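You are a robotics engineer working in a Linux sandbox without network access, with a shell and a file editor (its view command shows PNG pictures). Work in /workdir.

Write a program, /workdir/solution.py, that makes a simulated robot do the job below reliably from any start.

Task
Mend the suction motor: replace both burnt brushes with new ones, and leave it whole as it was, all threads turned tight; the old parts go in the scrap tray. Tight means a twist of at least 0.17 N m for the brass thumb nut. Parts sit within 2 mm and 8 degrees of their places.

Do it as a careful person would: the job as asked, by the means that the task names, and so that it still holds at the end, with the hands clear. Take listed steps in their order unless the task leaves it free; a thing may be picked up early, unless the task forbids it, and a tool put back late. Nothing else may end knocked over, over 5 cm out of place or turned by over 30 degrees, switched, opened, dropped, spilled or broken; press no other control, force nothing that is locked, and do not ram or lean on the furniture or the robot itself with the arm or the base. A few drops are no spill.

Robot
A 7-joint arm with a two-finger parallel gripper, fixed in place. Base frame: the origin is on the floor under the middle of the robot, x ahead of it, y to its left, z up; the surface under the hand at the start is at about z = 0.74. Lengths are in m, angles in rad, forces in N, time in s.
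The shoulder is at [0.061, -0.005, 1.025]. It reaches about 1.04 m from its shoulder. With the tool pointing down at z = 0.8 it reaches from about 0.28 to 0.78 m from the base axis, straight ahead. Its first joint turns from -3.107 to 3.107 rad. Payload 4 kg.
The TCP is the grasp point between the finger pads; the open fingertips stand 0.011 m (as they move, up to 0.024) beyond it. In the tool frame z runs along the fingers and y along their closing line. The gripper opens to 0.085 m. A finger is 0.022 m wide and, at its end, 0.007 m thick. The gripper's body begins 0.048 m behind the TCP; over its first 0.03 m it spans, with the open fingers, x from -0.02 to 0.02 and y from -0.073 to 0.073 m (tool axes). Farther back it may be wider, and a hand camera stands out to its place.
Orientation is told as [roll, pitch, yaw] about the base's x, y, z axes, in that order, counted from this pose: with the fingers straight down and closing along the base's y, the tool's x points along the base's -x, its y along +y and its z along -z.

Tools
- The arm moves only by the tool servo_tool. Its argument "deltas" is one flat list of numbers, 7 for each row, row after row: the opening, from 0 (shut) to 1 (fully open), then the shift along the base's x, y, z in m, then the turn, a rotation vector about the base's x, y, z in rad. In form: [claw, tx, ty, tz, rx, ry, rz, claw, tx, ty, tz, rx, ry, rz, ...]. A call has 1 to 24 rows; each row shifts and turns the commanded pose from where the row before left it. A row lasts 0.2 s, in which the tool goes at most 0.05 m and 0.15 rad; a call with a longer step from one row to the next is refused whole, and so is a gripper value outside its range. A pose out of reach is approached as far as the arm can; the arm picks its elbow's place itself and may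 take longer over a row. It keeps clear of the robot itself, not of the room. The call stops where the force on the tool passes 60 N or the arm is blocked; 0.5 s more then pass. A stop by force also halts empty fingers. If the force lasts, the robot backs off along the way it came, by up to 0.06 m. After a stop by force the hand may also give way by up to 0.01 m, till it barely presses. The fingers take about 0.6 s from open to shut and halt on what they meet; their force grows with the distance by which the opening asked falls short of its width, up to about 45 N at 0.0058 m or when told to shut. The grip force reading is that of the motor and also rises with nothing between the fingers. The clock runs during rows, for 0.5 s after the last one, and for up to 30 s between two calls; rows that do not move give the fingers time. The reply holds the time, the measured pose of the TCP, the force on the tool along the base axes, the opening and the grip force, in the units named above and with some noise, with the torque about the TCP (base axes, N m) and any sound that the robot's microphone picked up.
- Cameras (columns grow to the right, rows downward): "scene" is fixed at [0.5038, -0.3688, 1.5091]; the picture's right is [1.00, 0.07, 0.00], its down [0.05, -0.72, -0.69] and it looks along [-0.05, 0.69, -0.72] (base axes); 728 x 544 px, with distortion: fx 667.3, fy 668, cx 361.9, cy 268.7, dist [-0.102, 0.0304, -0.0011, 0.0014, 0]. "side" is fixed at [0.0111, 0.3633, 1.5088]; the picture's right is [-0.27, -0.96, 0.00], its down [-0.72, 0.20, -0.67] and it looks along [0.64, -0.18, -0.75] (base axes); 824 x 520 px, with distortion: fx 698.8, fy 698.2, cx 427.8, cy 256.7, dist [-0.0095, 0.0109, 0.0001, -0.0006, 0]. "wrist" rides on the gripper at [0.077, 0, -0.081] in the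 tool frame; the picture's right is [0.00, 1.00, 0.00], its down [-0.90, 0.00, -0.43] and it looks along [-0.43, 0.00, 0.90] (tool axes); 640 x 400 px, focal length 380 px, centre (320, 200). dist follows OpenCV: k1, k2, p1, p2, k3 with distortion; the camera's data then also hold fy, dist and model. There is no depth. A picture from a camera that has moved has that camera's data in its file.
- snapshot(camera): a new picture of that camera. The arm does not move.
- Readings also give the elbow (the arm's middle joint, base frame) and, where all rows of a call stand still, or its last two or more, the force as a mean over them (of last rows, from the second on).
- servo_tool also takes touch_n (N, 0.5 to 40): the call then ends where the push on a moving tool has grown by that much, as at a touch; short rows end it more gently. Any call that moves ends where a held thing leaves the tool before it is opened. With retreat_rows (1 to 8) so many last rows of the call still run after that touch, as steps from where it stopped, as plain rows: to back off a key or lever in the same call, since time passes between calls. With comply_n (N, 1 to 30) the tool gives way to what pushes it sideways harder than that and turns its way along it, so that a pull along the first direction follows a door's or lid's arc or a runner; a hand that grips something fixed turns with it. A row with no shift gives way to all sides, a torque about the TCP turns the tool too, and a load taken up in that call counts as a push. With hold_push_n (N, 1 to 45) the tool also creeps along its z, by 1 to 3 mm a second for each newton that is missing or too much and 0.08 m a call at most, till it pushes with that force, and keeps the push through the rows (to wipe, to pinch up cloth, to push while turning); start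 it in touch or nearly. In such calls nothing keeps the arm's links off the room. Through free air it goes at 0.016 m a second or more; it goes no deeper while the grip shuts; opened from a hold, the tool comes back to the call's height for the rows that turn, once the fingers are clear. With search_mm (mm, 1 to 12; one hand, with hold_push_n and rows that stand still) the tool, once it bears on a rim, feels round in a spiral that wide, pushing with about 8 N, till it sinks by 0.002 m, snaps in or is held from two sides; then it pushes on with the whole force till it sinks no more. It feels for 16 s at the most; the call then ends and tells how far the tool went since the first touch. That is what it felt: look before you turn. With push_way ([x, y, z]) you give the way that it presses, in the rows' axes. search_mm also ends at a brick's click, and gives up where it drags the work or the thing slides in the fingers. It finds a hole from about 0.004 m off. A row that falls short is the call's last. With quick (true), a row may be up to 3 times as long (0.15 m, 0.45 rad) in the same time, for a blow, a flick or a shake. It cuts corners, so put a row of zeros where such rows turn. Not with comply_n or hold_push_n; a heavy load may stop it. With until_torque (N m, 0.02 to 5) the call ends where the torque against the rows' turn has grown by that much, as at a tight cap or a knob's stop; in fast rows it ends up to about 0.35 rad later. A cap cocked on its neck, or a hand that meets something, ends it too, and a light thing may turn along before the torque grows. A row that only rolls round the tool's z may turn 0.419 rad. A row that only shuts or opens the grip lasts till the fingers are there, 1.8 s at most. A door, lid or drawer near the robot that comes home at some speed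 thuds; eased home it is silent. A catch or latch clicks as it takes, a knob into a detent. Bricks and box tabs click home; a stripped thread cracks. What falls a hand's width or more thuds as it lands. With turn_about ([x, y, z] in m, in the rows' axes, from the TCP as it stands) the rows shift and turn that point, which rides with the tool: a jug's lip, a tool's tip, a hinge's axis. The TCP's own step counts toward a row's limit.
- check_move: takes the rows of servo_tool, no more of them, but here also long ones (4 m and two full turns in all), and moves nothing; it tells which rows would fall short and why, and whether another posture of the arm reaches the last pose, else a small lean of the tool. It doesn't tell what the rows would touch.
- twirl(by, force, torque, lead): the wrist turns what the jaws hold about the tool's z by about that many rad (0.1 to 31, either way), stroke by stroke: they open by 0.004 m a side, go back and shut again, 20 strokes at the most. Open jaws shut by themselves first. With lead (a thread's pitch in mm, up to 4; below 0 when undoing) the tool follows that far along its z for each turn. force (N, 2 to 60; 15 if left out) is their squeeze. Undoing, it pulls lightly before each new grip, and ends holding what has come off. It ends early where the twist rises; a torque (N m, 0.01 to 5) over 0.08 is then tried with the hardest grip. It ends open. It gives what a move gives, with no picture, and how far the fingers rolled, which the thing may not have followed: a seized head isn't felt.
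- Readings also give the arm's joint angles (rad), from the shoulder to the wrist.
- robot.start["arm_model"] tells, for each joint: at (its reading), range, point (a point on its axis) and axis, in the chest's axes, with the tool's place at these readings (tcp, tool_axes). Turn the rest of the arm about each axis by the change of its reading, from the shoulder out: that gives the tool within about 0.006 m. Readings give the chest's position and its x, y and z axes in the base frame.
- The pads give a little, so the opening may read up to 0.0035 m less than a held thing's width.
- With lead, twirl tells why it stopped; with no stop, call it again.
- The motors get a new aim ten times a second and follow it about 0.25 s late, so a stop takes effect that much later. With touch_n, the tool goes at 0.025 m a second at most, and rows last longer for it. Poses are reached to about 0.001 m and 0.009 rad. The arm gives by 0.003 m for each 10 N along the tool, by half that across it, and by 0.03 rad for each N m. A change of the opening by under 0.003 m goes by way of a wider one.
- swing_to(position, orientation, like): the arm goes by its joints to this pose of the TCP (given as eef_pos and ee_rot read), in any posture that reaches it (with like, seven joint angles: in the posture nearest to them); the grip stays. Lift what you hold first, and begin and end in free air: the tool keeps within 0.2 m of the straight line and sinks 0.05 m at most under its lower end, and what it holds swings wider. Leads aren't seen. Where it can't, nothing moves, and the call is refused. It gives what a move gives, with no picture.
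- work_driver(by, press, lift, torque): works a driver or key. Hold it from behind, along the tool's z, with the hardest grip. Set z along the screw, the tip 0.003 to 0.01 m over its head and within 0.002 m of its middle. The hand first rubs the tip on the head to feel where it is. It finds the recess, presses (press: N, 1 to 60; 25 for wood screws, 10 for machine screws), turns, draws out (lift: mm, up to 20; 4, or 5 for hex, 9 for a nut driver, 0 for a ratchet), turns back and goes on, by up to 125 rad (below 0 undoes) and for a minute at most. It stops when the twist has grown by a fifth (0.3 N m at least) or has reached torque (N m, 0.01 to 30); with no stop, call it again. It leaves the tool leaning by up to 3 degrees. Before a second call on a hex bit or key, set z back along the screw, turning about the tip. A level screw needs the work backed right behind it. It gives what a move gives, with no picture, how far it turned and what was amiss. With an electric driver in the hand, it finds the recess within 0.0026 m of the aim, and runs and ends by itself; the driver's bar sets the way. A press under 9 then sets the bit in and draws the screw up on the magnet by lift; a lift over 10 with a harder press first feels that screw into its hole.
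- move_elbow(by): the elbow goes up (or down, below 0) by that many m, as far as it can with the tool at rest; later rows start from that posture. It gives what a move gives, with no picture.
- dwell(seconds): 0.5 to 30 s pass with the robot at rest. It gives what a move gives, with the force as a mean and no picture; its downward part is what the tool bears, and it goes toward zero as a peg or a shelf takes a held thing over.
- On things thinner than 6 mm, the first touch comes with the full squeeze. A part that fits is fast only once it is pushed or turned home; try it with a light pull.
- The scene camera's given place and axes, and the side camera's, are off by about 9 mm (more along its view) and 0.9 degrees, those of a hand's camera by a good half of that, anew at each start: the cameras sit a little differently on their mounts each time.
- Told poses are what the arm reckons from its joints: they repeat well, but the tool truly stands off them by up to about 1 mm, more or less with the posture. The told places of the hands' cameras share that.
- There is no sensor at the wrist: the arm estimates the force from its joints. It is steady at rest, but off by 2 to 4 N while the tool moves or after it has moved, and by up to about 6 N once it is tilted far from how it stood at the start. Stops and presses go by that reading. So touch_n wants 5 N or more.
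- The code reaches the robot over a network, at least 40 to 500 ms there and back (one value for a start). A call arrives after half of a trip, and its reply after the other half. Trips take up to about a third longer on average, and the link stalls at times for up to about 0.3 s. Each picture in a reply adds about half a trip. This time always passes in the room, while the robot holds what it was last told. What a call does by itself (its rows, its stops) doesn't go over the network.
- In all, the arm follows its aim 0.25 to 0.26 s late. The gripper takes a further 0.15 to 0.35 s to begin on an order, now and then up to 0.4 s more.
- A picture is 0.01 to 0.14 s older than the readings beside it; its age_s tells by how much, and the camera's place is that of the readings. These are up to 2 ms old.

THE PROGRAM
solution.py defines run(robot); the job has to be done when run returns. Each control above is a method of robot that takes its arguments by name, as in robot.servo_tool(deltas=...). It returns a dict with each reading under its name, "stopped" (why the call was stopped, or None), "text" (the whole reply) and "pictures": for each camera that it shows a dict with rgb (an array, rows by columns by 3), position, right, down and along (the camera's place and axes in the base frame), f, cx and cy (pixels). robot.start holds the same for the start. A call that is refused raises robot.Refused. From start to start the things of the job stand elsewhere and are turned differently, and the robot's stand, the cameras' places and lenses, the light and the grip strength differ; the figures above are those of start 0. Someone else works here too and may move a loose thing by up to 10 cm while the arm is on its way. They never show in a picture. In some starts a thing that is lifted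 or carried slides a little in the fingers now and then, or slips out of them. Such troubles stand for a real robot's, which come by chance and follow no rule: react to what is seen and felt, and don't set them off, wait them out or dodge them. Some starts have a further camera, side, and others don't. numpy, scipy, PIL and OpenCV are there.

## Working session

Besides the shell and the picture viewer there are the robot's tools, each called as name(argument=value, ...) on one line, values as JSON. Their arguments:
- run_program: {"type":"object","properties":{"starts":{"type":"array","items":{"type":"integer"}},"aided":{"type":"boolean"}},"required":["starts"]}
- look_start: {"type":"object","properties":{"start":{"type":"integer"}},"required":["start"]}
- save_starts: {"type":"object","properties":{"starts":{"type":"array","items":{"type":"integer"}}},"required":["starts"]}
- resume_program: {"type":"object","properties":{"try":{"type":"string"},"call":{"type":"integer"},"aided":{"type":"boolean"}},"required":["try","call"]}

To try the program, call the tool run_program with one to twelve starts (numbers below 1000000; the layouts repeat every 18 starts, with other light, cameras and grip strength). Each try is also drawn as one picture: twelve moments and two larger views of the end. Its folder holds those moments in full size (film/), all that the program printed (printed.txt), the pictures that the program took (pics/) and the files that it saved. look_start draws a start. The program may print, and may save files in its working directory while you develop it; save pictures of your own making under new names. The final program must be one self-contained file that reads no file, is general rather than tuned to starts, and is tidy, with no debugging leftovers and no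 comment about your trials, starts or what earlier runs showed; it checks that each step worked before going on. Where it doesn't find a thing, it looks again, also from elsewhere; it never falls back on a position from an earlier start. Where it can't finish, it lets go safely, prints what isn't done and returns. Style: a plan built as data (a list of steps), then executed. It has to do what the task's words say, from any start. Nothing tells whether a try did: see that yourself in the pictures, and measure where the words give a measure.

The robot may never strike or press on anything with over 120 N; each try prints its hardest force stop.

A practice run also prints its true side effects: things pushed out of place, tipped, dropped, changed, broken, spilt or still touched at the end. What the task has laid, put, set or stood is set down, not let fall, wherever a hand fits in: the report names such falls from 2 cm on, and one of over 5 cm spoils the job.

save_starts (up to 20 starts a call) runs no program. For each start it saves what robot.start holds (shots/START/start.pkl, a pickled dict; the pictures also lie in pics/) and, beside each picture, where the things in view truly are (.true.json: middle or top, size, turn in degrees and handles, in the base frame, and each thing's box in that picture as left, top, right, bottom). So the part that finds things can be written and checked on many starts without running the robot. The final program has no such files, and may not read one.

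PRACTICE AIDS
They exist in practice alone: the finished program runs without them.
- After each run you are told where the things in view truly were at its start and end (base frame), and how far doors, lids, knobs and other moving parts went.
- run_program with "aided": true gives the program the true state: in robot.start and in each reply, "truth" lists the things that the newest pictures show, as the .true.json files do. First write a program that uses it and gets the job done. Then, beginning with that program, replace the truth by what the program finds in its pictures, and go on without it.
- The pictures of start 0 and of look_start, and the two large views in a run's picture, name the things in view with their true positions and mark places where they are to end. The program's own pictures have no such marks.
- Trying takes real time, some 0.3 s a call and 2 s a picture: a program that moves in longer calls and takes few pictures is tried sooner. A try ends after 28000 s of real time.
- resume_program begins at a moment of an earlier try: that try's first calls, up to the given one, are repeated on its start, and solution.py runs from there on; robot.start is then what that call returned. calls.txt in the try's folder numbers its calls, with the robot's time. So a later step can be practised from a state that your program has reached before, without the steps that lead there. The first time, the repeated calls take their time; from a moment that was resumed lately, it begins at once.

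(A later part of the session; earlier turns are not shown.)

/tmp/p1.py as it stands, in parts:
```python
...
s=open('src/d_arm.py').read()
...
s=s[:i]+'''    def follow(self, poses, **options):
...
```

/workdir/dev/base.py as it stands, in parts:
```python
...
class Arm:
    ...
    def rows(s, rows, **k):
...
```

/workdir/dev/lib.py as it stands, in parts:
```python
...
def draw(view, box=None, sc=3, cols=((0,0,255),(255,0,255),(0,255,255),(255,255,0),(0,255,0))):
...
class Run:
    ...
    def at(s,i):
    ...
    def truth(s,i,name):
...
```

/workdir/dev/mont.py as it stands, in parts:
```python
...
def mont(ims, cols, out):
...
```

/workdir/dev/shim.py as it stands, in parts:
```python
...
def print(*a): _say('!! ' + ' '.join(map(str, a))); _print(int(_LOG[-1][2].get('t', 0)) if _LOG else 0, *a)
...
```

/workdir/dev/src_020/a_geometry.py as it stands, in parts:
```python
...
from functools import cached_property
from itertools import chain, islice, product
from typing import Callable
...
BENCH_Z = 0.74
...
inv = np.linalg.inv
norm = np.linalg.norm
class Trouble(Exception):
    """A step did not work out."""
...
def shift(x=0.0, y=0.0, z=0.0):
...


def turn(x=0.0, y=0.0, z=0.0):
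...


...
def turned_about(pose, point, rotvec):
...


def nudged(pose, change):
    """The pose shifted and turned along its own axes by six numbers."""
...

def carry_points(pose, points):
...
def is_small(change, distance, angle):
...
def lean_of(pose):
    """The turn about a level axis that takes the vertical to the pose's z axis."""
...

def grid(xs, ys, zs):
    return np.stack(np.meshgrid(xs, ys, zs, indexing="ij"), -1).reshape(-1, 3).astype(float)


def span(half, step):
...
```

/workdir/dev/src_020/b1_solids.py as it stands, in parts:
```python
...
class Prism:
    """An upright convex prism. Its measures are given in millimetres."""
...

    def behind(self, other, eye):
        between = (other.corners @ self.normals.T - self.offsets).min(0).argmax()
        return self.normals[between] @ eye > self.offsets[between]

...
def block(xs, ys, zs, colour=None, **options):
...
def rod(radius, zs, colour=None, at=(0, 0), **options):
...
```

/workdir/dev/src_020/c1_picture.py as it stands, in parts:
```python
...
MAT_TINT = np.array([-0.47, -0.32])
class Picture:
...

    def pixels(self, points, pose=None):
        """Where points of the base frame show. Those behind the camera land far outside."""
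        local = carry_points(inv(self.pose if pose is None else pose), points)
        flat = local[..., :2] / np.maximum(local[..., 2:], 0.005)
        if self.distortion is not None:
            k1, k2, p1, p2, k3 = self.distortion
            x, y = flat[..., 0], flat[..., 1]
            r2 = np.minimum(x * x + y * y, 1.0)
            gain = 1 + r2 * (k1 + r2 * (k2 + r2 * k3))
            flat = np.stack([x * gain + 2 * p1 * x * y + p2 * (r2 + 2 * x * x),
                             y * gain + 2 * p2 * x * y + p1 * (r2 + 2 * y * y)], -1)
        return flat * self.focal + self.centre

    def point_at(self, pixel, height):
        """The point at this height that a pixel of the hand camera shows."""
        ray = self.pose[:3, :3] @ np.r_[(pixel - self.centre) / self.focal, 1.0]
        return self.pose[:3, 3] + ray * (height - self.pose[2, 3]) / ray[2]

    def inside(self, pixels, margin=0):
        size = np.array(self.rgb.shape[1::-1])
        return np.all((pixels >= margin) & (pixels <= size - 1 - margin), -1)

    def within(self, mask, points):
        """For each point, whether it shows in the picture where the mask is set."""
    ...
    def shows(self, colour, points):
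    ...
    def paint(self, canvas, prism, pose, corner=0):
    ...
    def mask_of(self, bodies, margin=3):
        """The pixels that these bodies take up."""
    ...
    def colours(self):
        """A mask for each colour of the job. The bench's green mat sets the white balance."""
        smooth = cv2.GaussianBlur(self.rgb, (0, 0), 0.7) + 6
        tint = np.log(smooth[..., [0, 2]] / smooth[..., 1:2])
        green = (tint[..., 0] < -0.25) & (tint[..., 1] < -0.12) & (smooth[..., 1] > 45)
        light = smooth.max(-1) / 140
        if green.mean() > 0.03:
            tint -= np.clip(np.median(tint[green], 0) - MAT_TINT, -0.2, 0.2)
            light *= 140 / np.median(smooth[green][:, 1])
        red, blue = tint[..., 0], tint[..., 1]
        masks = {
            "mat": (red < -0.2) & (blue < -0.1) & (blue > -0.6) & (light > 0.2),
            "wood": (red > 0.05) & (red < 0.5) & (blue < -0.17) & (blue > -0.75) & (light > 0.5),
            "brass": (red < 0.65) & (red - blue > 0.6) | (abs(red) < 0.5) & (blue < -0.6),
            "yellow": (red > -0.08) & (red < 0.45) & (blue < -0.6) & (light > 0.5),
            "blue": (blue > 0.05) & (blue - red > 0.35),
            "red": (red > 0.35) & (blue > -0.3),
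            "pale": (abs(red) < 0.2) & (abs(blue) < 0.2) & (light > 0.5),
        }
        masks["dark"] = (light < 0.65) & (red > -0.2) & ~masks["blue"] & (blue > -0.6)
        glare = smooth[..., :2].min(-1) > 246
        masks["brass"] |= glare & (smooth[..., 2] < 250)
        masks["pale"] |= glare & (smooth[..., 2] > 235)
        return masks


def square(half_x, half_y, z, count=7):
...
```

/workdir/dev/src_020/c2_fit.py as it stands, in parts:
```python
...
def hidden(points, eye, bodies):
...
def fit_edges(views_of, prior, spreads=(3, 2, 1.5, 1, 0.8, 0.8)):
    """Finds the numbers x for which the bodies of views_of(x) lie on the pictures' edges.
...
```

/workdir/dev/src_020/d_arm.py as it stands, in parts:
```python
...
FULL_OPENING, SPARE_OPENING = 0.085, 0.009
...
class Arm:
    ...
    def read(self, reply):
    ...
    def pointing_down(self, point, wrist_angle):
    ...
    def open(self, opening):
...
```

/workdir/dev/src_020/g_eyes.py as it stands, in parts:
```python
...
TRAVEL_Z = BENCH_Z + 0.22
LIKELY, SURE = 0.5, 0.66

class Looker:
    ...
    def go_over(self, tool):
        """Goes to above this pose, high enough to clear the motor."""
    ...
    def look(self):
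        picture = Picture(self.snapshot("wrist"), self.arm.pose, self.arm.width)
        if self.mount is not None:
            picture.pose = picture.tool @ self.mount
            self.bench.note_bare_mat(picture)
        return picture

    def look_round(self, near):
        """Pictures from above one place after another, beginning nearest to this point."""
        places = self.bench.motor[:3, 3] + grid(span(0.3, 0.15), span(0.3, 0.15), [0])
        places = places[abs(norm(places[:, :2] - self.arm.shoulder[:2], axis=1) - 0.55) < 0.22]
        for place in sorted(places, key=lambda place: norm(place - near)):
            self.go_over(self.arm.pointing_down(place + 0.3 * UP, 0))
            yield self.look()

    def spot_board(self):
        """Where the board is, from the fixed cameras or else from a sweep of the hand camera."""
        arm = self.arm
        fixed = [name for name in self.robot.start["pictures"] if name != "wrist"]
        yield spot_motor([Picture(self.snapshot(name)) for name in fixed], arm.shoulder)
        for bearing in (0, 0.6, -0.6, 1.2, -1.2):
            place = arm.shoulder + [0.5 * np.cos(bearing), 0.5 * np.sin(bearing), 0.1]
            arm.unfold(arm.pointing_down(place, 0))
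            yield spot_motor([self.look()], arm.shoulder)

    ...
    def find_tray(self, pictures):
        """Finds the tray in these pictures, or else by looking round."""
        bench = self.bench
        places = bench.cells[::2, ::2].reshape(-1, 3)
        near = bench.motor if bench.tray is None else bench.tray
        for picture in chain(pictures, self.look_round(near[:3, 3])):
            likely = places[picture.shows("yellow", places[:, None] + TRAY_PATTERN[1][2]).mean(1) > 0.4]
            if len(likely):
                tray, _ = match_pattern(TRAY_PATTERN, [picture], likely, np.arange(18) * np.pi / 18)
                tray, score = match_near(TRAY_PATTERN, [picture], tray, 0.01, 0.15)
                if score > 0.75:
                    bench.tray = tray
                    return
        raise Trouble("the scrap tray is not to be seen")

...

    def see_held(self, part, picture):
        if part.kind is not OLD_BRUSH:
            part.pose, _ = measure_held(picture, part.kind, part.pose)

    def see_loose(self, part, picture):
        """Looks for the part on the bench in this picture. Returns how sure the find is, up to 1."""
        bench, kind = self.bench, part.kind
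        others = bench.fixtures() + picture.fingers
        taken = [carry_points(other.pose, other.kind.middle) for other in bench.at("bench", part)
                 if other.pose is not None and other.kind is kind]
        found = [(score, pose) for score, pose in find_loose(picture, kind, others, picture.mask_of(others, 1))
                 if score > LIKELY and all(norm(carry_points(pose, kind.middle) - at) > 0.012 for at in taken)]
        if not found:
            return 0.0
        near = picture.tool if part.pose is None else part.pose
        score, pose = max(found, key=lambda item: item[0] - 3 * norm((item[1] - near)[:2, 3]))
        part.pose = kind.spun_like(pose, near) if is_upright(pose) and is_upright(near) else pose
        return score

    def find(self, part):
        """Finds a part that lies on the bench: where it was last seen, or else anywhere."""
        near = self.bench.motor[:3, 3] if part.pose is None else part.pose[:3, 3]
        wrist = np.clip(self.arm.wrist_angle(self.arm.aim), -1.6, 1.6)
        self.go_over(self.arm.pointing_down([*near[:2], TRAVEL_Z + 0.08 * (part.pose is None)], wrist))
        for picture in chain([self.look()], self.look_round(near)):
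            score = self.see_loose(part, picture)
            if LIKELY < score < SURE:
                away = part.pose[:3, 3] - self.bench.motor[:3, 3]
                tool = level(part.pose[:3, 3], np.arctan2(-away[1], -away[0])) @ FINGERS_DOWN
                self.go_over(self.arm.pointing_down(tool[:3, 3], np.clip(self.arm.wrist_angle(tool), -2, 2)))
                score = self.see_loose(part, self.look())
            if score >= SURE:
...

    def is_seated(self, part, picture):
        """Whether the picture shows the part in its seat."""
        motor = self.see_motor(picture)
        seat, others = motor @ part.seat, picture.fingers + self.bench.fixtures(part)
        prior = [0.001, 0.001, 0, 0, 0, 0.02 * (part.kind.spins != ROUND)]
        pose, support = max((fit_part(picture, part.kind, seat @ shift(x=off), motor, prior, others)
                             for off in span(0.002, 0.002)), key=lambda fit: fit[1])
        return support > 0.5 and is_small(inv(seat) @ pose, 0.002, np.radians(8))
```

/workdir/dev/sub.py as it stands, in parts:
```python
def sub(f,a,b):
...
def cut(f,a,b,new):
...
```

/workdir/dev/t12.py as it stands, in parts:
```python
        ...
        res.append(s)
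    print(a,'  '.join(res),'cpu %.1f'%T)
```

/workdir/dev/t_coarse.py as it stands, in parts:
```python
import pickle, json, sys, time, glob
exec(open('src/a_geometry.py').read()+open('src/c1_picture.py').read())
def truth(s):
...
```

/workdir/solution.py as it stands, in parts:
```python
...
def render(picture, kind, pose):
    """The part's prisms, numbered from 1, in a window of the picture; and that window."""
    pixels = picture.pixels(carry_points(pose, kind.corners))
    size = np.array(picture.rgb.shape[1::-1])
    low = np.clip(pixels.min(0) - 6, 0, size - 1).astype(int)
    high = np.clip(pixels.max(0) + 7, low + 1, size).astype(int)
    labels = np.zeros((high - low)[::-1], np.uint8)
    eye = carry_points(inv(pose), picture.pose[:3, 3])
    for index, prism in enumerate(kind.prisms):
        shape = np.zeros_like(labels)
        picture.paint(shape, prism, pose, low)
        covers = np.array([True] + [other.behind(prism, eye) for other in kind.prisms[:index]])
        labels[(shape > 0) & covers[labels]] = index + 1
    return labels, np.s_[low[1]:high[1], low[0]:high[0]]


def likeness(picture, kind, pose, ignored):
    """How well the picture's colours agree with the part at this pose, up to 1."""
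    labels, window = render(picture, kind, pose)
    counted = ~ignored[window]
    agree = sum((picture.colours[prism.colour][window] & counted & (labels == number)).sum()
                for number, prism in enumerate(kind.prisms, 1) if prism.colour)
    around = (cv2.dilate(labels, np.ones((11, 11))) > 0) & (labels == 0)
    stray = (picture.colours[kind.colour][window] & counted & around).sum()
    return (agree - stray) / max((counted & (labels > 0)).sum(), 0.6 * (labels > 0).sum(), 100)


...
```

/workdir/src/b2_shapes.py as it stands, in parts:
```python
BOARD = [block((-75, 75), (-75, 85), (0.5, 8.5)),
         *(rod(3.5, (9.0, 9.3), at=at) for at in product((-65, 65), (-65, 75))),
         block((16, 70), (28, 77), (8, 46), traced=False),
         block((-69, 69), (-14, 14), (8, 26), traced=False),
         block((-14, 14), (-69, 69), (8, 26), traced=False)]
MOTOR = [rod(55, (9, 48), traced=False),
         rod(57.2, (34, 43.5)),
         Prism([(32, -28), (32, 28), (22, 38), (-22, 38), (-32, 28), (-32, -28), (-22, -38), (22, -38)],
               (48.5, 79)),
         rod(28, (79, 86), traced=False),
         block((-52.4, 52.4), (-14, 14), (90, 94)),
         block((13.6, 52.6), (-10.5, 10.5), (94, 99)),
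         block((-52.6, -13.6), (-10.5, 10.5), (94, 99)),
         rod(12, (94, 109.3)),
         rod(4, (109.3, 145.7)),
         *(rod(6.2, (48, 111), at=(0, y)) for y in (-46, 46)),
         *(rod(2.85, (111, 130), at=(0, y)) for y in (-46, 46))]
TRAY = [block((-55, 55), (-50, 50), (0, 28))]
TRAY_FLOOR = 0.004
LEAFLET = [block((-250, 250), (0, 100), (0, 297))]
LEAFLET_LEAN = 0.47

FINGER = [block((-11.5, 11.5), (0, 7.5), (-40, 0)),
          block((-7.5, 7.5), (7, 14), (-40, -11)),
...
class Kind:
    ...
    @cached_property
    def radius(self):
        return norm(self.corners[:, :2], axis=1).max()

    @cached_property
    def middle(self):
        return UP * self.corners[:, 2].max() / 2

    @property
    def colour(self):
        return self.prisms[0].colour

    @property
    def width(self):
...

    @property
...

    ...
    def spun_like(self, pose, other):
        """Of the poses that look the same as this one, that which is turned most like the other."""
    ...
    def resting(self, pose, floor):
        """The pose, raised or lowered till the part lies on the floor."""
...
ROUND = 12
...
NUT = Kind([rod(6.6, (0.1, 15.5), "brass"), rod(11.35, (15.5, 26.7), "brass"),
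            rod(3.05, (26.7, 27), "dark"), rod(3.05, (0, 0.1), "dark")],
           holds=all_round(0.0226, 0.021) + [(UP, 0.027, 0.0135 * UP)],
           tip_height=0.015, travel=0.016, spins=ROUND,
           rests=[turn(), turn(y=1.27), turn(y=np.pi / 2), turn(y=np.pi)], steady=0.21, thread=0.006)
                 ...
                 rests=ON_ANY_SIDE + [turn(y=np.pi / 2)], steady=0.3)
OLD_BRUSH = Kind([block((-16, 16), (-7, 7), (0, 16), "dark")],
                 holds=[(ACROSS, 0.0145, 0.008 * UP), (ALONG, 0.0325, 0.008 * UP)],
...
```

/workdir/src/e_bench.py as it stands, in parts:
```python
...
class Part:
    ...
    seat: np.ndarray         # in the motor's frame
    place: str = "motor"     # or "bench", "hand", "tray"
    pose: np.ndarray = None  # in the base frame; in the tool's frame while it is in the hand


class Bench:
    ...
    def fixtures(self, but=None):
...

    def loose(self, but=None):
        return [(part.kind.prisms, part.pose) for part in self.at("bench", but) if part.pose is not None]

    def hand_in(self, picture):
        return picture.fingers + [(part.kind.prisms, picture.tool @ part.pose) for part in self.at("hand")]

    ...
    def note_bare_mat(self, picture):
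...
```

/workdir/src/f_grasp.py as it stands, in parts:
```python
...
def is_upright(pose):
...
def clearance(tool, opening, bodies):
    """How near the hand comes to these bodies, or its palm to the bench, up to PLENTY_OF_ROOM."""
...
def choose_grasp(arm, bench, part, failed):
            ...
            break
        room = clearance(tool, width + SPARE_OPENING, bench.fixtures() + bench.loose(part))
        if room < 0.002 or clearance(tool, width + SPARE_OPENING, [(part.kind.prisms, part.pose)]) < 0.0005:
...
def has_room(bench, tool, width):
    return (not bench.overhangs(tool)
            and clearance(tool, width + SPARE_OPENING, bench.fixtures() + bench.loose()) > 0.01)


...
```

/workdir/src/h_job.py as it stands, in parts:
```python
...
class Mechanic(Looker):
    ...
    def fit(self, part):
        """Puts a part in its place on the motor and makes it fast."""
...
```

View /workdir/dev/v.jpg

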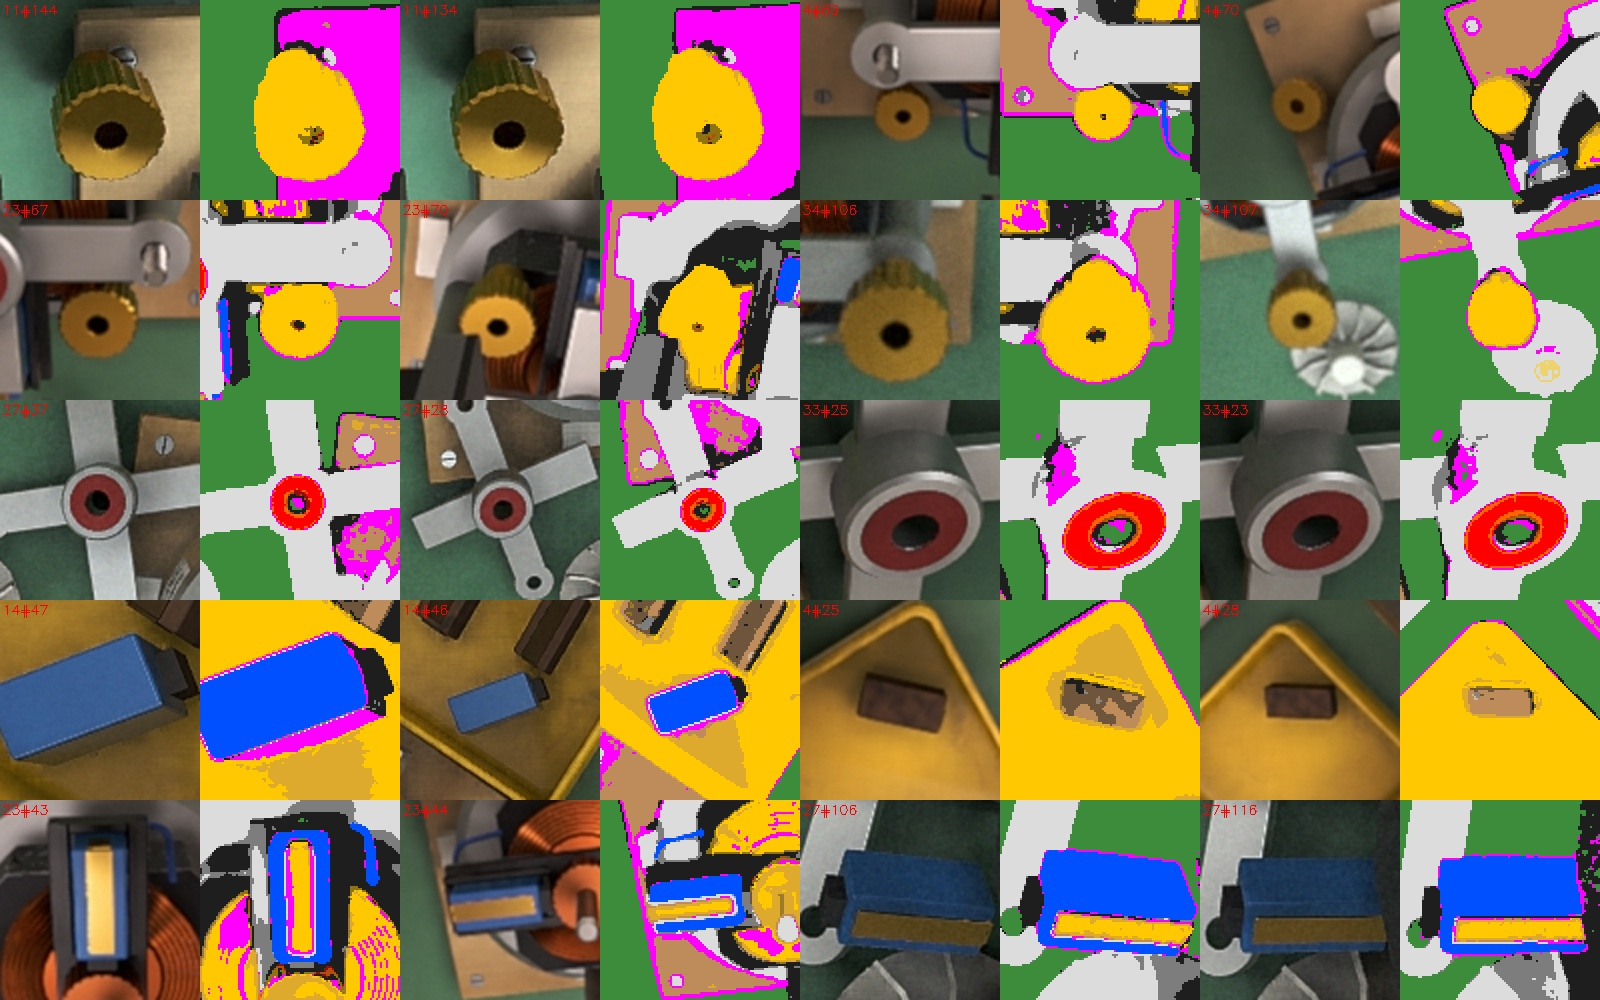

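```bash
cd /workdir; cat > dev/t14.py <<'E'
exec(open('/workdir/dev/lib.py').read())
def tl(p):
    smooth = cv2.GaussianBlur(p.rgb, (0, 0), 0.7) + 6
    tint = np.log(smooth[..., [0, 2]] / smooth[..., 1:2])
    green = (tint[..., 0] < -0.25) & (tint[..., 1] < -0.12) & (smooth[..., 1] > 45)
    light = smooth.max(-1) / 140
    if green.mean() > 0.03:
        tint -= np.clip(np.median(tint[green], 0) - MAT_TINT, -0.2, 0.2); light *= 140 / np.median(smooth[green][:, 1])
    return np.dstack([tint,light])
S={}
def add(k,T,mask):
    v=T[cv2.erode(mask.astype(np.uint8),np.ones((7,7)))>0]
    if len(v)>50: S.setdefault(k,[]).append(v[np.random.choice(len(v),300)])
for d in sorted(glob.glob('runs/019*')+glob.glob('runs/018*')):
    R=Run(d)
    for i,x in enumerate(R.pics):
        if x.get('who',[''])[-1] not in ('scrap','take_out','park'): continue
        m,p=R.at(i); b=m.bench; T=tl(p); hand=p.mask_of(b.hand_in(p),3)
        for q in b.at('tray'):
            if x['who'][-1]=='scrap': add('burnt tray',T,p.mask_of([(q.kind.prisms,q.pose)],0)&~hand)
        if x['who'][-1]=='scrap': add('tray',T,p.mask_of([(TRAY,b.tray)],0)&~hand&~p.mask_of([(q.kind.prisms,q.pose) for q in b.at('tray')]+[(MOTOR,b.motor)],4))
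        for q in b.at('bench'):
            if q.kind is NUT: add('nut',T,p.mask_of([(q.kind.prisms,q.pose)],0)&~hand&~p.mask_of(b.fixtures()+[(q.kind.prisms[2:3],q.pose)]))
        if x['who'][-1]=='take_out' and b.parts['bracket'].place=='bench':
            bb=p.mask_of([(q.kind.prisms,b.motor@q.seat) for q in b.at('motor')],0)
            add('burnt motor',T,bb&~hand&~p.mask_of([(MOTOR[7:9],b.motor)]))
            add('copper',T,p.mask_of([(MOTOR[3:4],b.motor)],0)&~hand&~bb&~p.mask_of([(MOTOR[4:],b.motor)]))
            add('commut',T,p.mask_of([(MOTOR[7:8],b.motor)],0)&~hand&~bb&~p.mask_of([(MOTOR[8:],b.motor)]))
            add('black',T,p.mask_of([(MOTOR[2:3],b.motor)],0)&~hand&~bb&~p.mask_of([(MOTOR[3:],b.motor)]))
            add('wood',T,p.mask_of([(BOARD[:1],b.motor)],0)&~hand&~bb&~p.mask_of([(MOTOR+BOARD[1:],b.motor)]))
S={k:np.vstack(v) for k,v in S.items()}; pickle.dump(S,open('dev/cols.pkl','wb'))
for k,v in S.items(): print('%-12s'%k,*[np.percentile(v[:,c],[3,15,50,85,97]) for c in range(3)])
E
python3 dev/t14.py
```

```text
nut          [-0.28 -0.23  0.    0.19  0.22] [-1.57 -1.37 -1.1  -0.94 -0.45] [0.38 0.5  0.83 1.49 2.27]
burnt motor  [0.04 0.07 0.09 0.13 0.16] [-0.57 -0.49 -0.41 -0.24 -0.2 ] [0.23 0.39 0.45 0.52 0.59]
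copper       [0.47 0.52 0.65 0.81 0.94] [-1.24 -1.09 -0.86 -0.68 -0.54] [0.3  0.43 0.62 0.88 1.06]
commut       [0.34 0.39 0.44 0.53 0.78] [-0.77 -0.68 -0.61 -0.49 -0.28] [0.16 0.3  0.77 1.07 1.54]
black        [-0.19 -0.14 -0.1   0.26  0.68] [-0.72 -0.18 -0.09 -0.04 -0.02] [0.14 0.22 0.37 0.52 0.79]
wood         [0.04 0.05 0.08 0.11 0.12] [-0.47 -0.45 -0.42 -0.39 -0.36] [0.81 1.15 1.42 1.59 1.72]
tray         [-0.05  0.05  0.1   0.14  0.19] [-1.92 -1.51 -1.   -0.81 -0.64] [0.64 0.86 1.24 1.63 1.96]
burnt tray   [0.   0.03 0.07 0.12 0.2 ] [-0.87 -0.54 -0.44 -0.27 -0.22] [0.3  0.4  0.51 0.62 0.74]
```

```bash
cd /workdir; cat > src/c4_parts.py <<'E'
# -------------------------------------------------------------------------- finding parts

ON_LEVEL = np.array([0.003, 0.003, 0, 0, 0, 0.15])
ANY_WAY = np.array([0.003, 0.003, 0.003, 0.15, 0.15, 0.15])


class Sight:
    """A picture in which a part is looked for among known bodies.

    Pixels don't count where a body has the part's colour, or stands in front of the given point.
    """

    def __init__(self, picture, kind, bodies, point=None):
        self.picture, self.kind, self.bodies = picture, kind, bodies + picture.fingers
        confusing = []
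        for prisms, pose in self.bodies:
            eye = carry_points(inv(pose), picture.eye)
            confusing += [([prism], pose) for prism in prisms if prism.colour in (kind.colour, "any")
                          or point is not None and not prism.behind(carry_points(inv(pose), [point]), eye)]
        self.counted = ~picture.mask_of(confusing, 1)

    def blobs(self):
        """The middles of the patches that have the part's colour and about its size."""
        picture, kind = self.picture, self.kind
        mask = cv2.morphologyEx((picture.colours[kind.colour] & self.counted).astype(np.uint8),
                                cv2.MORPH_OPEN, np.ones((3, 3)))
        _, labels, stats, middles = cv2.connectedComponentsWithStats(
            cv2.morphologyEx(mask, cv2.MORPH_CLOSE, np.ones((9, 9))))
        for number in np.flatnonzero(stats[1:, cv2.CC_STAT_AREA] > 40) + 1:
            point = picture.point_at(middles[number], BENCH_Z + kind.middle[2])
            size = kind.radius * picture.focal[0] / carry_points(inv(picture.pose), point)[2]
            if stats[number, cv2.CC_STAT_AREA] > 0.2 * size ** 2 and stats[number, 2:4].max() < 6 * size:
                yield np.argwhere((labels == number) & (mask > 0)).mean(0)[::-1]

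    def render(self, pose):
        """The part's prisms, numbered from 1, in a window of the picture; and that window."""
        picture, prisms = self.picture, self.kind.prisms
        pixels = picture.pixels(carry_points(pose, self.kind.corners))
        size = np.array(picture.rgb.shape[1::-1])
        low = np.clip(pixels.min(0) - 6, 0, size - 1).astype(int)
        high = np.clip(pixels.max(0) + 7, low + 1, size).astype(int)
        labels = np.zeros((high - low)[::-1], np.uint8)
        eye = carry_points(inv(pose), picture.eye)
        for index, prism in enumerate(prisms):
            shape = np.zeros_like(labels)
            picture.paint(shape, prism, pose, low)
            covers = np.array([True] + [other.behind(prism.corners, eye) for other in prisms[:index]])
            labels[(shape > 0) & covers[labels]] = index + 1
        return labels, np.s_[low[1]:high[1], low[0]:high[0]]

    def likeness(self, pose):
        """How well the picture's colours agree with the part at this pose, up to 1."""
        labels, window = self.render(pose)
        counted, colours = self.counted[window], self.picture.colours
        agree = sum((colours[prism.colour][window] & counted & (labels == number)).sum()
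                    for number, prism in enumerate(self.kind.prisms, 1) if prism.colour)
        around = (cv2.dilate(labels, np.ones((11, 11))) > 0) & (labels == 0)
        stray = (colours[self.kind.colour][window] & counted & around).sum()
        return (agree - stray) / max((counted & (labels > 0)).sum(), 0.6 * (labels > 0).sum(), 100)

    def credit(self, pose, support):
        """How far to believe a fit whose edges have this support, up to 1."""
        skin = carry_points(pose, np.vstack([prism.skin for prism in self.kind.prisms]))
        unseen = max(0.85 - self.picture.within(self.counted, skin).mean(), 0)
        return 0.6 * self.likeness(pose) + 0.35 * support + 0.05 * (pose[2, 2] > 0.9) - 0.5 * unseen

    def laid_over(self, pixel, pose):
        """The pose, shifted on the level till the part's main colour is centred on the pixel."""
        picture, kind = self.picture, self.kind
        middle = carry_points(pose, kind.middle)
        target = picture.point_at(pixel, middle[2])
        pose = shift(*target - middle) @ pose
        labels, (rows, columns) = self.render(pose)
        main = np.argwhere(np.array([False] + [prism.colour == kind.colour for prism in kind.prisms])[labels])
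        drawn = main.mean(0)[::-1] + [columns.start, rows.start] if len(main) else pixel
        return shift(*target - picture.point_at(drawn, middle[2])) @ pose


def fit_part(sights, pose, axes, prior):
    """Fits a part's edges by shifts and turns along these axes. Returns its pose and their support."""
    frame = shift(*carry_points(pose, sights[0].kind.pinch) - axes[:3, 3]) @ axes
    local = inv(frame) @ pose

    def views_of(x):
        moved = nudged(frame, x) @ local
        return [(s.picture, s.picture.pose, [(s.kind.prisms, moved)], s.bodies) for s in sights]
    change, support = fit_edges(views_of, prior)
    return nudged(frame, change) @ local, np.ravel(support)


def refined(sights, pose, freedom):
    """Moves a part to where its colours, and then its edges, agree best. Returns credit and pose."""
    def score_of(pose):
        return sum(sight.likeness(pose) for sight in sights)
    score, steps = score_of(pose), np.diag(freedom)[freedom > 0]
    for scale, step, way in product((1, 1, 0.4, 0.4), steps, (1, -1)):
        change = scale * way * step
        for _ in range(3):
            moved = shift(*change[:3]) @ turned_about(pose, carry_points(pose, sights[0].kind.middle), change[3:])
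            gain = score_of(moved) - score
            if gain < 0.005:
                break
            score, pose = score + gain, moved
    pose, supports = fit_part(sights, pose, shift(), freedom)
    return np.mean([sight.credit(pose, support) for sight, support in zip(sights, supports)]), pose


def identified(sights, pixels, height=None):
    """The credit and pose of a part that shows at these pixels: on the bench, or near a height."""
    kind, guesses = sights[0].kind, []
    for rest in kind.rests:
        lying = kind.resting(rest, BENCH_Z) if height is None else shift(z=height) @ rest @ shift(*-kind.middle)
        looks_round = kind.spins == ROUND and abs(rest[2, 2]) > 0.99
        turns = []
        for yaw in np.arange(1 if looks_round else 24) * np.pi / 12:
            poses = [sight.laid_over(pixel, turn(z=yaw) @ lying) for sight, pixel in zip(sights, pixels)]
            turns.append((np.mean([s.likeness(pose) for s, pose in zip(sights, poses)]), np.mean(poses, 0)))
        best = int(np.argmax([score for score, _ in turns]))
        guesses += [turns[index] for index in {best, (best + 12) % len(turns)}]
    least = max(best_of(guesses)[0] - 0.2, 0.2)
    return best_of(refined(sights, pose, ON_LEVEL if height is None else ANY_WAY)
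                   for score, pose in guesses if score > least)


def find_on_mat(picture, kind, bodies):
    """The credit and pose of each part of this kind that one picture shows lying on the mat."""
    open_view = ~picture.mask_of(bodies + picture.fingers, 1)
    for pixel in Sight(picture, kind, bodies).blobs():
        point = picture.point_at(pixel, BENCH_Z + kind.middle[2])
        around = point + square(kind.radius + 0.012, kind.radius + 0.012, 0)
        if picture.shows("mat", around).sum() > 0.55 * picture.within(open_view, around).sum():
            yield identified([Sight(picture, kind, bodies, point)], [pixel])


def find_anywhere(pictures, kind, bodies):
    """The same for parts that lie anyhow on anything, where lines of sight to their blobs cross."""
    lines = [(picture, pixel) for picture in pictures for pixel in Sight(picture, kind, bodies).blobs()]
    while len(lines) > 1:
        points = np.array([picture.point_at(pixel, BENCH_Z + height)
                           for picture, pixel in lines for height in np.arange(0.006, 0.16, 0.003)])
        misses = np.array([norm(np.cross(points - picture.eye, picture.ray(pixel)), axis=1)
                           for picture, pixel in lines]) / (0.005 + 0.15 * kind.radius)
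        best = np.exp(-misses ** 2).sum(0).argmax()
        point, crossing = points[best], misses[:, best] < 1.6
        near = sorted(compress(lines, crossing), key=lambda line: norm(line[0].eye - point))[:3]
        lines = list(compress(lines, ~crossing))
        if len(near) < 2:
            return
        if np.ptp([picture.ray(pixel) for picture, pixel in near], axis=0).max() > 0.15:
            yield identified([Sight(picture, kind, bodies, point) for picture, _ in near],
                             [pixel for _, pixel in near], point[2])


def measure_held(picture, kind, expected):
    """The credit and the pose, in the tool's frame, of the held part.

    From one picture, a part that has slid down looks much like one that sits farther back. So
    either is believed only where it explains the picture clearly better.
    """
    sight = Sight(picture, kind, [])
    guesses = [(picture.tool @ shift(x=off), 0.0015, 0.0004, 10 * abs(off)) for off in span(0.004, 0.002)]
    guesses += [(shift(z=-slide) @ picture.tool, 0.0007, 0.002, 0.05) for slide in np.arange(1, 6) * 0.002]
    scored = []
    for frame, across, down, doubt in guesses:
        prior = [across, 0.001, down, 0.005, 0.01, 0.005]
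        pose, support = fit_part([sight], frame @ expected, picture.tool, prior)
        scored.append((0.4 * sight.likeness(pose) + 0.6 * support[0] - doubt, inv(picture.tool) @ pose))
    return best_of(scored)


E
cat > /tmp/e.py <<'E'
exec(open('/workdir/dev/sub.py').read())
f='a_geometry.py'
sub(f,'import chain, islice','import chain, compress, islice')
sub(f,'''def grid(xs''','''def best_of(scored):
    """Of pairs (score, thing), the one with the highest score."""
    return max(scored, key=lambda pair: pair[0], default=(0.0, None))


def grid(xs''')
f='b1_solids.py'
sub(f,'''    def behind(self, other, eye):
        between = (other.corners @''','''    def behind(self, points, eye):
        between = (points @''')
f='b2_shapes.py'
cut(f,'BOARD =','TRAY_FLOOR','''BOARD = [block((-75, 75), (-75, 85), (0.5, 8.5)),
         *(rod(3.5, (9.0, 9.3), "pale", at=at) for at in product((-65, 65), (-65, 75))),
         block((16, 70), (28, 77), (8, 46), "pale", traced=False),
         block((-69, 69), (-14, 14), (8, 26), "pale", traced=False),
         block((-14, 14), (-69, 69), (8, 26), "pale", traced=False)]
MOTOR = [rod(55, (9, 48), "pale", traced=False),
         rod(57.2, (34, 43.5), "pale"),
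         Prism([(32, -28), (32, 28), (22, 38), (-22, 38), (-32, 28), (-32, -28), (-22, -38), (22, -38)],
               (48.5, 79)),
         rod(28, (79, 86), traced=False),
         block((-52.4, 52.4), (-14, 14), (90, 94)),
         block((13.6, 52.6), (-10.5, 10.5), (94, 99)),
         block((-52.6, -13.6), (-10.5, 10.5), (94, 99)),
         rod(12, (94, 109.3)),
         rod(4, (109.3, 145.7), "pale"),
         *(rod(6.2, (48, 111), "pale", at=(0, y)) for y in (-46, 46)),
         *(rod(2.85, (111, 130), "pale", at=(0, y)) for y in (-46, 46))]
TRAY = [block((-55, 55), (-50, 50), (0, 4), "brass"),
        *(block(xs, (-50, 50), (4, 28), "brass") for xs in ((-55, -50), (50, 55))),
        *(block((-55, 55), ys, (4, 28), "brass") for ys in ((-50, -45), (45, 50)))]
''')
sub(f,'(0, 100), (0, 297))]','(0, 100), (0, 297), "any")]')
cut(f,'FINGER =','PALM','''FINGER = [block((-11.5, 11.5), (0, 7.5), (-40, 0), "any"),
          block((-7.5, 7.5), (7, 14), (-40, -11), "any"),
          block((-19.5, 19.5), (2, 21), (-62, -40), "any"),
          block((-14, 14), (20, 39), (-64, -45), "any")]
''')
sub(f,'(0, 16), "dark")]','(0, 16), "brown")]')
f='c1_picture.py'
cut(f,'    def point_at','    def inside','''    def ray(self, pixel):
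        """The direction in which a pixel of the hand camera looks."""
        ray = self.pose[:3, :3] @ [*(pixel - self.centre) / self.focal, 1.0]
        return ray / norm(ray)

    def point_at(self, pixel, height):
        ray = self.ray(pixel)
        return self.eye + ray * (height - self.eye[2]) / ray[2]

''')
sub(f,'''    def pixels(self''','''    @property
    def eye(self):
        return self.pose[:3, 3]

    def pixels(self''')
sub(f,'''"brass": (red < 0.65) & (red - blue > 0.6) | (abs(red) < 0.5) & (blue < -0.6),''','''"brass": (red > -0.5) & (red < 0.34) & (blue < np.maximum(red - 0.65, -0.6)),
            "brown": (red > -0.04) & (red < 0.3) & (blue < -0.15) & (blue > -0.62) & (light < 0.85),''')
f='e_bench.py'
sub(f,'# or "bench", "hand", "tray"','# or "bench", "hand"')
sub(f,'''    pose: np.ndarray = None  # in the base frame; in the tool's frame while it is in the hand''','''    pose: np.ndarray = None  # if known: in the base frame, or in the tool's while it is in the hand''')
cut(f,'    def loose','    def hand_in','''    def bodies(self, but=None):
        return self.fixtures(but) + [(part.kind.prisms, part.pose) for part in self.at("bench", but)
                                     if part.pose is not None]

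    def in_tray(self, part):
        return (part.place == "bench" and part.pose is not None
                and np.all(abs(carry_points(inv(self.tray) @ part.pose, part.kind.middle)) < [0.05, 0.045, 0.025]))

''')
f='f_grasp.py'
sub(f,'bench.fixtures() + bench.loose()','bench.bodies()')
cut(f,'        room = clearance(tool, width + SPARE_OPENING, bench.fix','        eye =','''        opening = width + SPARE_OPENING
        room = clearance(tool, opening, bench.bodies(part))
        if (room < 0.002 or clearance(tool, opening, [(part.kind.prisms, part.pose)]) < 0.0005
                or any(clearance(shift(z=z) @ tool, opening, bench.fixtures()) < 0.002 for z in (0.02, 0.045))):
            continue
''')
f='g_eyes.py'
sub(f,'LIKELY, SURE = 0.5, 0.66','SURE = 0.62')
cut(f,'    def look_round','    def spot_board','''    def look_round(self):
        """Pictures from above the bench in front of the leaflet, beginning nearest to the hand."""
        arm, start = self.arm, self.arm.aim[:3, 3]
        places = carry_points(self.bench.leaflet, grid(span(0.28, 0.14), [-0.05, -0.19, -0.33], [0.28]))
        places = places[abs(norm(places[:, :2] - arm.shoulder[:2], axis=1) - 0.55) < 0.25]
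        for place in sorted(places, key=lambda place: norm(place - start)):
            self.go_over(arm.pointing_down(place, 0))
            yield self.look()

''')
sub(f,'''        near = bench.motor if bench.tray is None else bench.tray
        for picture in chain(pictures, self.look_round(near[:3, 3])):''','''        for picture in chain(pictures, self.look_round()):''')
sub(f,'''            self.bench.note_bare_mat(picture)

    def find_tray''','''            self.bench.note_bare_mat(picture)
        for part in self.bench.at("bench"):
            self.see_anywhere(part, pictures)

    def find_tray''')
cut(f,'    def see_held','    def is_seated','''    def see_held(self, part, picture):
        _, part.pose = measure_held(picture, part.kind, part.pose)

    def see_loose(self, part, picture):
        """Measures a part that the picture shows where it was last seen, or else on the mat nearby."""
        kind, before, bodies = part.kind, part.pose, self.bench.bodies(part)
        credit, pose = refined([Sight(picture, kind, bodies, carry_points(before, kind.middle))], before, ON_LEVEL)
        found = [(credit - 0.04, pose)] * (credit > SURE)
        found += [(credit - norm((pose - before)[:3, 3]), pose)
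                  for credit, pose in find_on_mat(picture, kind, bodies) if credit > SURE]
        _, part.pose = best_of(found)
        if part.pose is None:
            raise Trouble("the part is no longer where it was")
        if is_upright(part.pose) and is_upright(before):
            part.pose = kind.spun_like(part.pose, before)

    def see_anywhere(self, part, pictures):
        finds = find_anywhere(pictures, part.kind, self.bench.bodies(part))
        part.pose = next((pose for credit, pose in finds if credit > SURE), None)

    def find(self, part):
        """Looks round till two or more pictures show where a part lies."""
        pictures = []
        for picture in self.look_round():
            pictures.append(picture)
            self.see_anywhere(part, pictures)
            if part.pose is not None:
                return
        raise Trouble("the part is not to be seen")

''')
cut(f,'        seat, others = motor @ part.seat',None,'''        seat, sight = motor @ part.seat, Sight(picture, part.kind, self.bench.fixtures(part))
        prior = [0.001, 0.001, 0, 0, 0, 0.02 * (part.kind.spins != ROUND)]
        pose, support = max((fit_part([sight], seat @ shift(x=off), motor, prior) for off in span(0.002, 0.002)),
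                            key=lambda fit: fit[1][0])
        return support[0] > 0.5 and is_small(inv(seat) @ pose, 0.002, np.radians(8))


''')
E
python3 /tmp/e.py
cat > dev/t15.py <<'E'
# the search (find_anywhere) on the pictures that followed each drop
exec(open('/workdir/dev/lib.py').read())
NM={'nut':'nut','new':'blue','bur':'burnt','fan':'fan','bra':'bracket'}
ims=[]
for a in sys.argv[1:]:
    r,i0,n=a.split(':'); R=Run(r); i0=int(i0); m,_=R.at(i0); b=m.bench; q=b.parts[n]
    idx=[i for i in range(i0,min(i0+22,len(R.pics))) if R.pics[i]['who'][-1] in ('look_round','find') and R.pics[i]['t']<R.pics[i0]['t']+60][:14]
    P=[R.at(i)[1] for i in idx]; T=sum([R.truth(i,NM[n[:3]]) for i in idx],[]); t0=time.time(); out=[]
    for c,po in find_anywhere(P,q.kind,b.bodies(q)):
        if po is None or c<.35: out.append('.'); continue
        mid=carry_points(po,q.kind.middle); t=min(T,key=lambda t:norm(t[0]-mid),default=([9,9,9],0,0)); e=norm(t[0]-mid)
        out.append(f'[{c:.2f} '+(f'err{(mid-t[0])*1000} tilt {np.degrees(norm(lean_of(po))):.0f}/{t[2]:.0f}]' if e<.015 else f'FALSE {(carry_points(inv(b.motor),mid)*1000).round()}]'))
        if c>.5 or e<.015:
            p=min((p for p in P if p.inside(p.pixels(mid),10) and not hidden(mid[None],p.eye,p.fingers+b.fixtures())[0]),key=lambda p:norm(p.eye-mid),default=P[0]); x=np.clip(p.pixels(mid).astype(int),60,[580,340])
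            im=draw((p,p.pose,[(q.kind.prisms,po)],p.fingers),(x[0]-60,x[1]-60,x[0]+60,x[1]+60),1.6); cv2.putText(im,f'{r[9:]} {n[:3]} {c:.2f}',(2,14),0,.45,(0,255,255),1); ims.append(im)
    print(a,len(P),' '.join(out),'cpu %.1f'%(time.time()-t0),flush=True)
mont(ims,7,'dev/v.jpg')
E
cat > dev/cases15.sh <<'E'
python3 dev/t15.py '020_start4:69:nut 2' '020_start23:67:nut 1' '020_start34:106:nut 1' '020_start6:82:nut 1' '020_start27:27:bracket' '020_start4:25:burnt brush 1' '020_start0:43:burnt brush 2' '020_start11:36:burnt brush 1' '020_start33:41:burnt brush 2' '020_start34:34:burnt brush 2' '020_start23:43:new brush 2' '019_start21:40:new brush 2' '020_start3:9:fan' '020_start33:83:fan' '019_start24:53:nut 1'
E
bash dev/cases15.sh
```

```text
020_start4:69:nut 2 14 [0.70 err[ 2.11 -1.63  1.02] tilt 10/0] cpu 1.4
020_start23:67:nut 1 14 [0.79 err[0.18 0.35 0.75] tilt 4/0] . . . cpu 2.0
020_start34:106:nut 1 14 [0.80 err[0.1  0.76 0.5 ] tilt 1/0] . . cpu 1.8
020_start6:82:nut 1 14 [0.90 err[0.06 0.04 0.77] tilt 0/0] cpu 1.3
020_start27:27:bracket 14 [0.82 err[-0.05 -0.73 -0.63] tilt 13/14] . . . . [0.37 FALSE [-176. -135.  153.]] . . . cpu 9.5
020_start4:25:burnt brush 1 14 [0.78 err[-0.4   0.41 -1.3 ] tilt 2/90] . . . [0.43 FALSE [-41.  39.  15.]] . . . [0.41 FALSE [ 118. -110.  119.]] . . . cpu 1.7
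020_start0:43:burnt brush 2 14 . [0.85 err[ 0.03 -0.37 -2.06] tilt 3/0] [0.88 err[-0.92 -1.48 -1.67] tilt 3/0] . . . [0.41 FALSE [-54.  26.  25.]] [0.35 FALSE [11. 76. 38.]] . . . . . . . . . . . cpu 2.4
020_start11:36:burnt brush 1 14 [0.70 err[0.96 1.22 0.37] tilt 2/0] . . . [0.45 FALSE [-55.  35.  43.]] . . . . . . . . . . . . . cpu 2.2
020_start33:41:burnt brush 2 14 [0.84 err[ 0.68 -0.4  -0.26] tilt 3/0] [0.79 err[ 0.11 -0.09  1.81] tilt 1/90] . . . . . . . . . . . cpu 2.2
020_start34:34:burnt brush 2 14 [0.49 err[-4.38  8.73  4.63] tilt 20/90] . [0.40 FALSE [-53.  27.  24.]] . . . . [0.37 FALSE [ -13. -326.  160.]] . [0.46 FALSE [-384. -175.   38.]] . cpu 1.7
020_start23:43:new brush 2 14 [0.77 err[-1.84  1.29  0.41] tilt 3/0] [0.49 FALSE [-306.  -52.   21.]] [0.48 FALSE [-307.   42.   22.]] . cpu 3.3
019_start21:40:new brush 2 14 [0.45 FALSE [-307.  -44.   28.]] [0.55 FALSE [-308.   44.   28.]] [0.37 FALSE [-37.  14.  81.]] cpu 2.7
020_start3:9:fan 14 [0.70 FALSE [-314. -163.    6.]] [0.37 FALSE [-293. -162.  139.]] [0.38 FALSE [ 149. -234.   62.]] . [0.58 FALSE [-286. -128.   33.]] [0.36 FALSE [  -9. -317.  159.]] . . [0.55 FALSE [-142. -407.   22.]] . cpu 3.0
020_start33:83:fan 14 [0.36 FALSE [117. -94.   3.]] . . [0.35 FALSE [-114. -318.  146.]] [0.54 FALSE [-298. -165.   19.]] . [0.46 FALSE [ 205. -220.   51.]] [0.36 FALSE [ 96. -89.   3.]] cpu 2.2
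019_start24:53:nut 1 14 [0.39 FALSE [-142.    2.   16.]] [0.48 FALSE [-304. -141.   30.]] . . cpu 1.6
```

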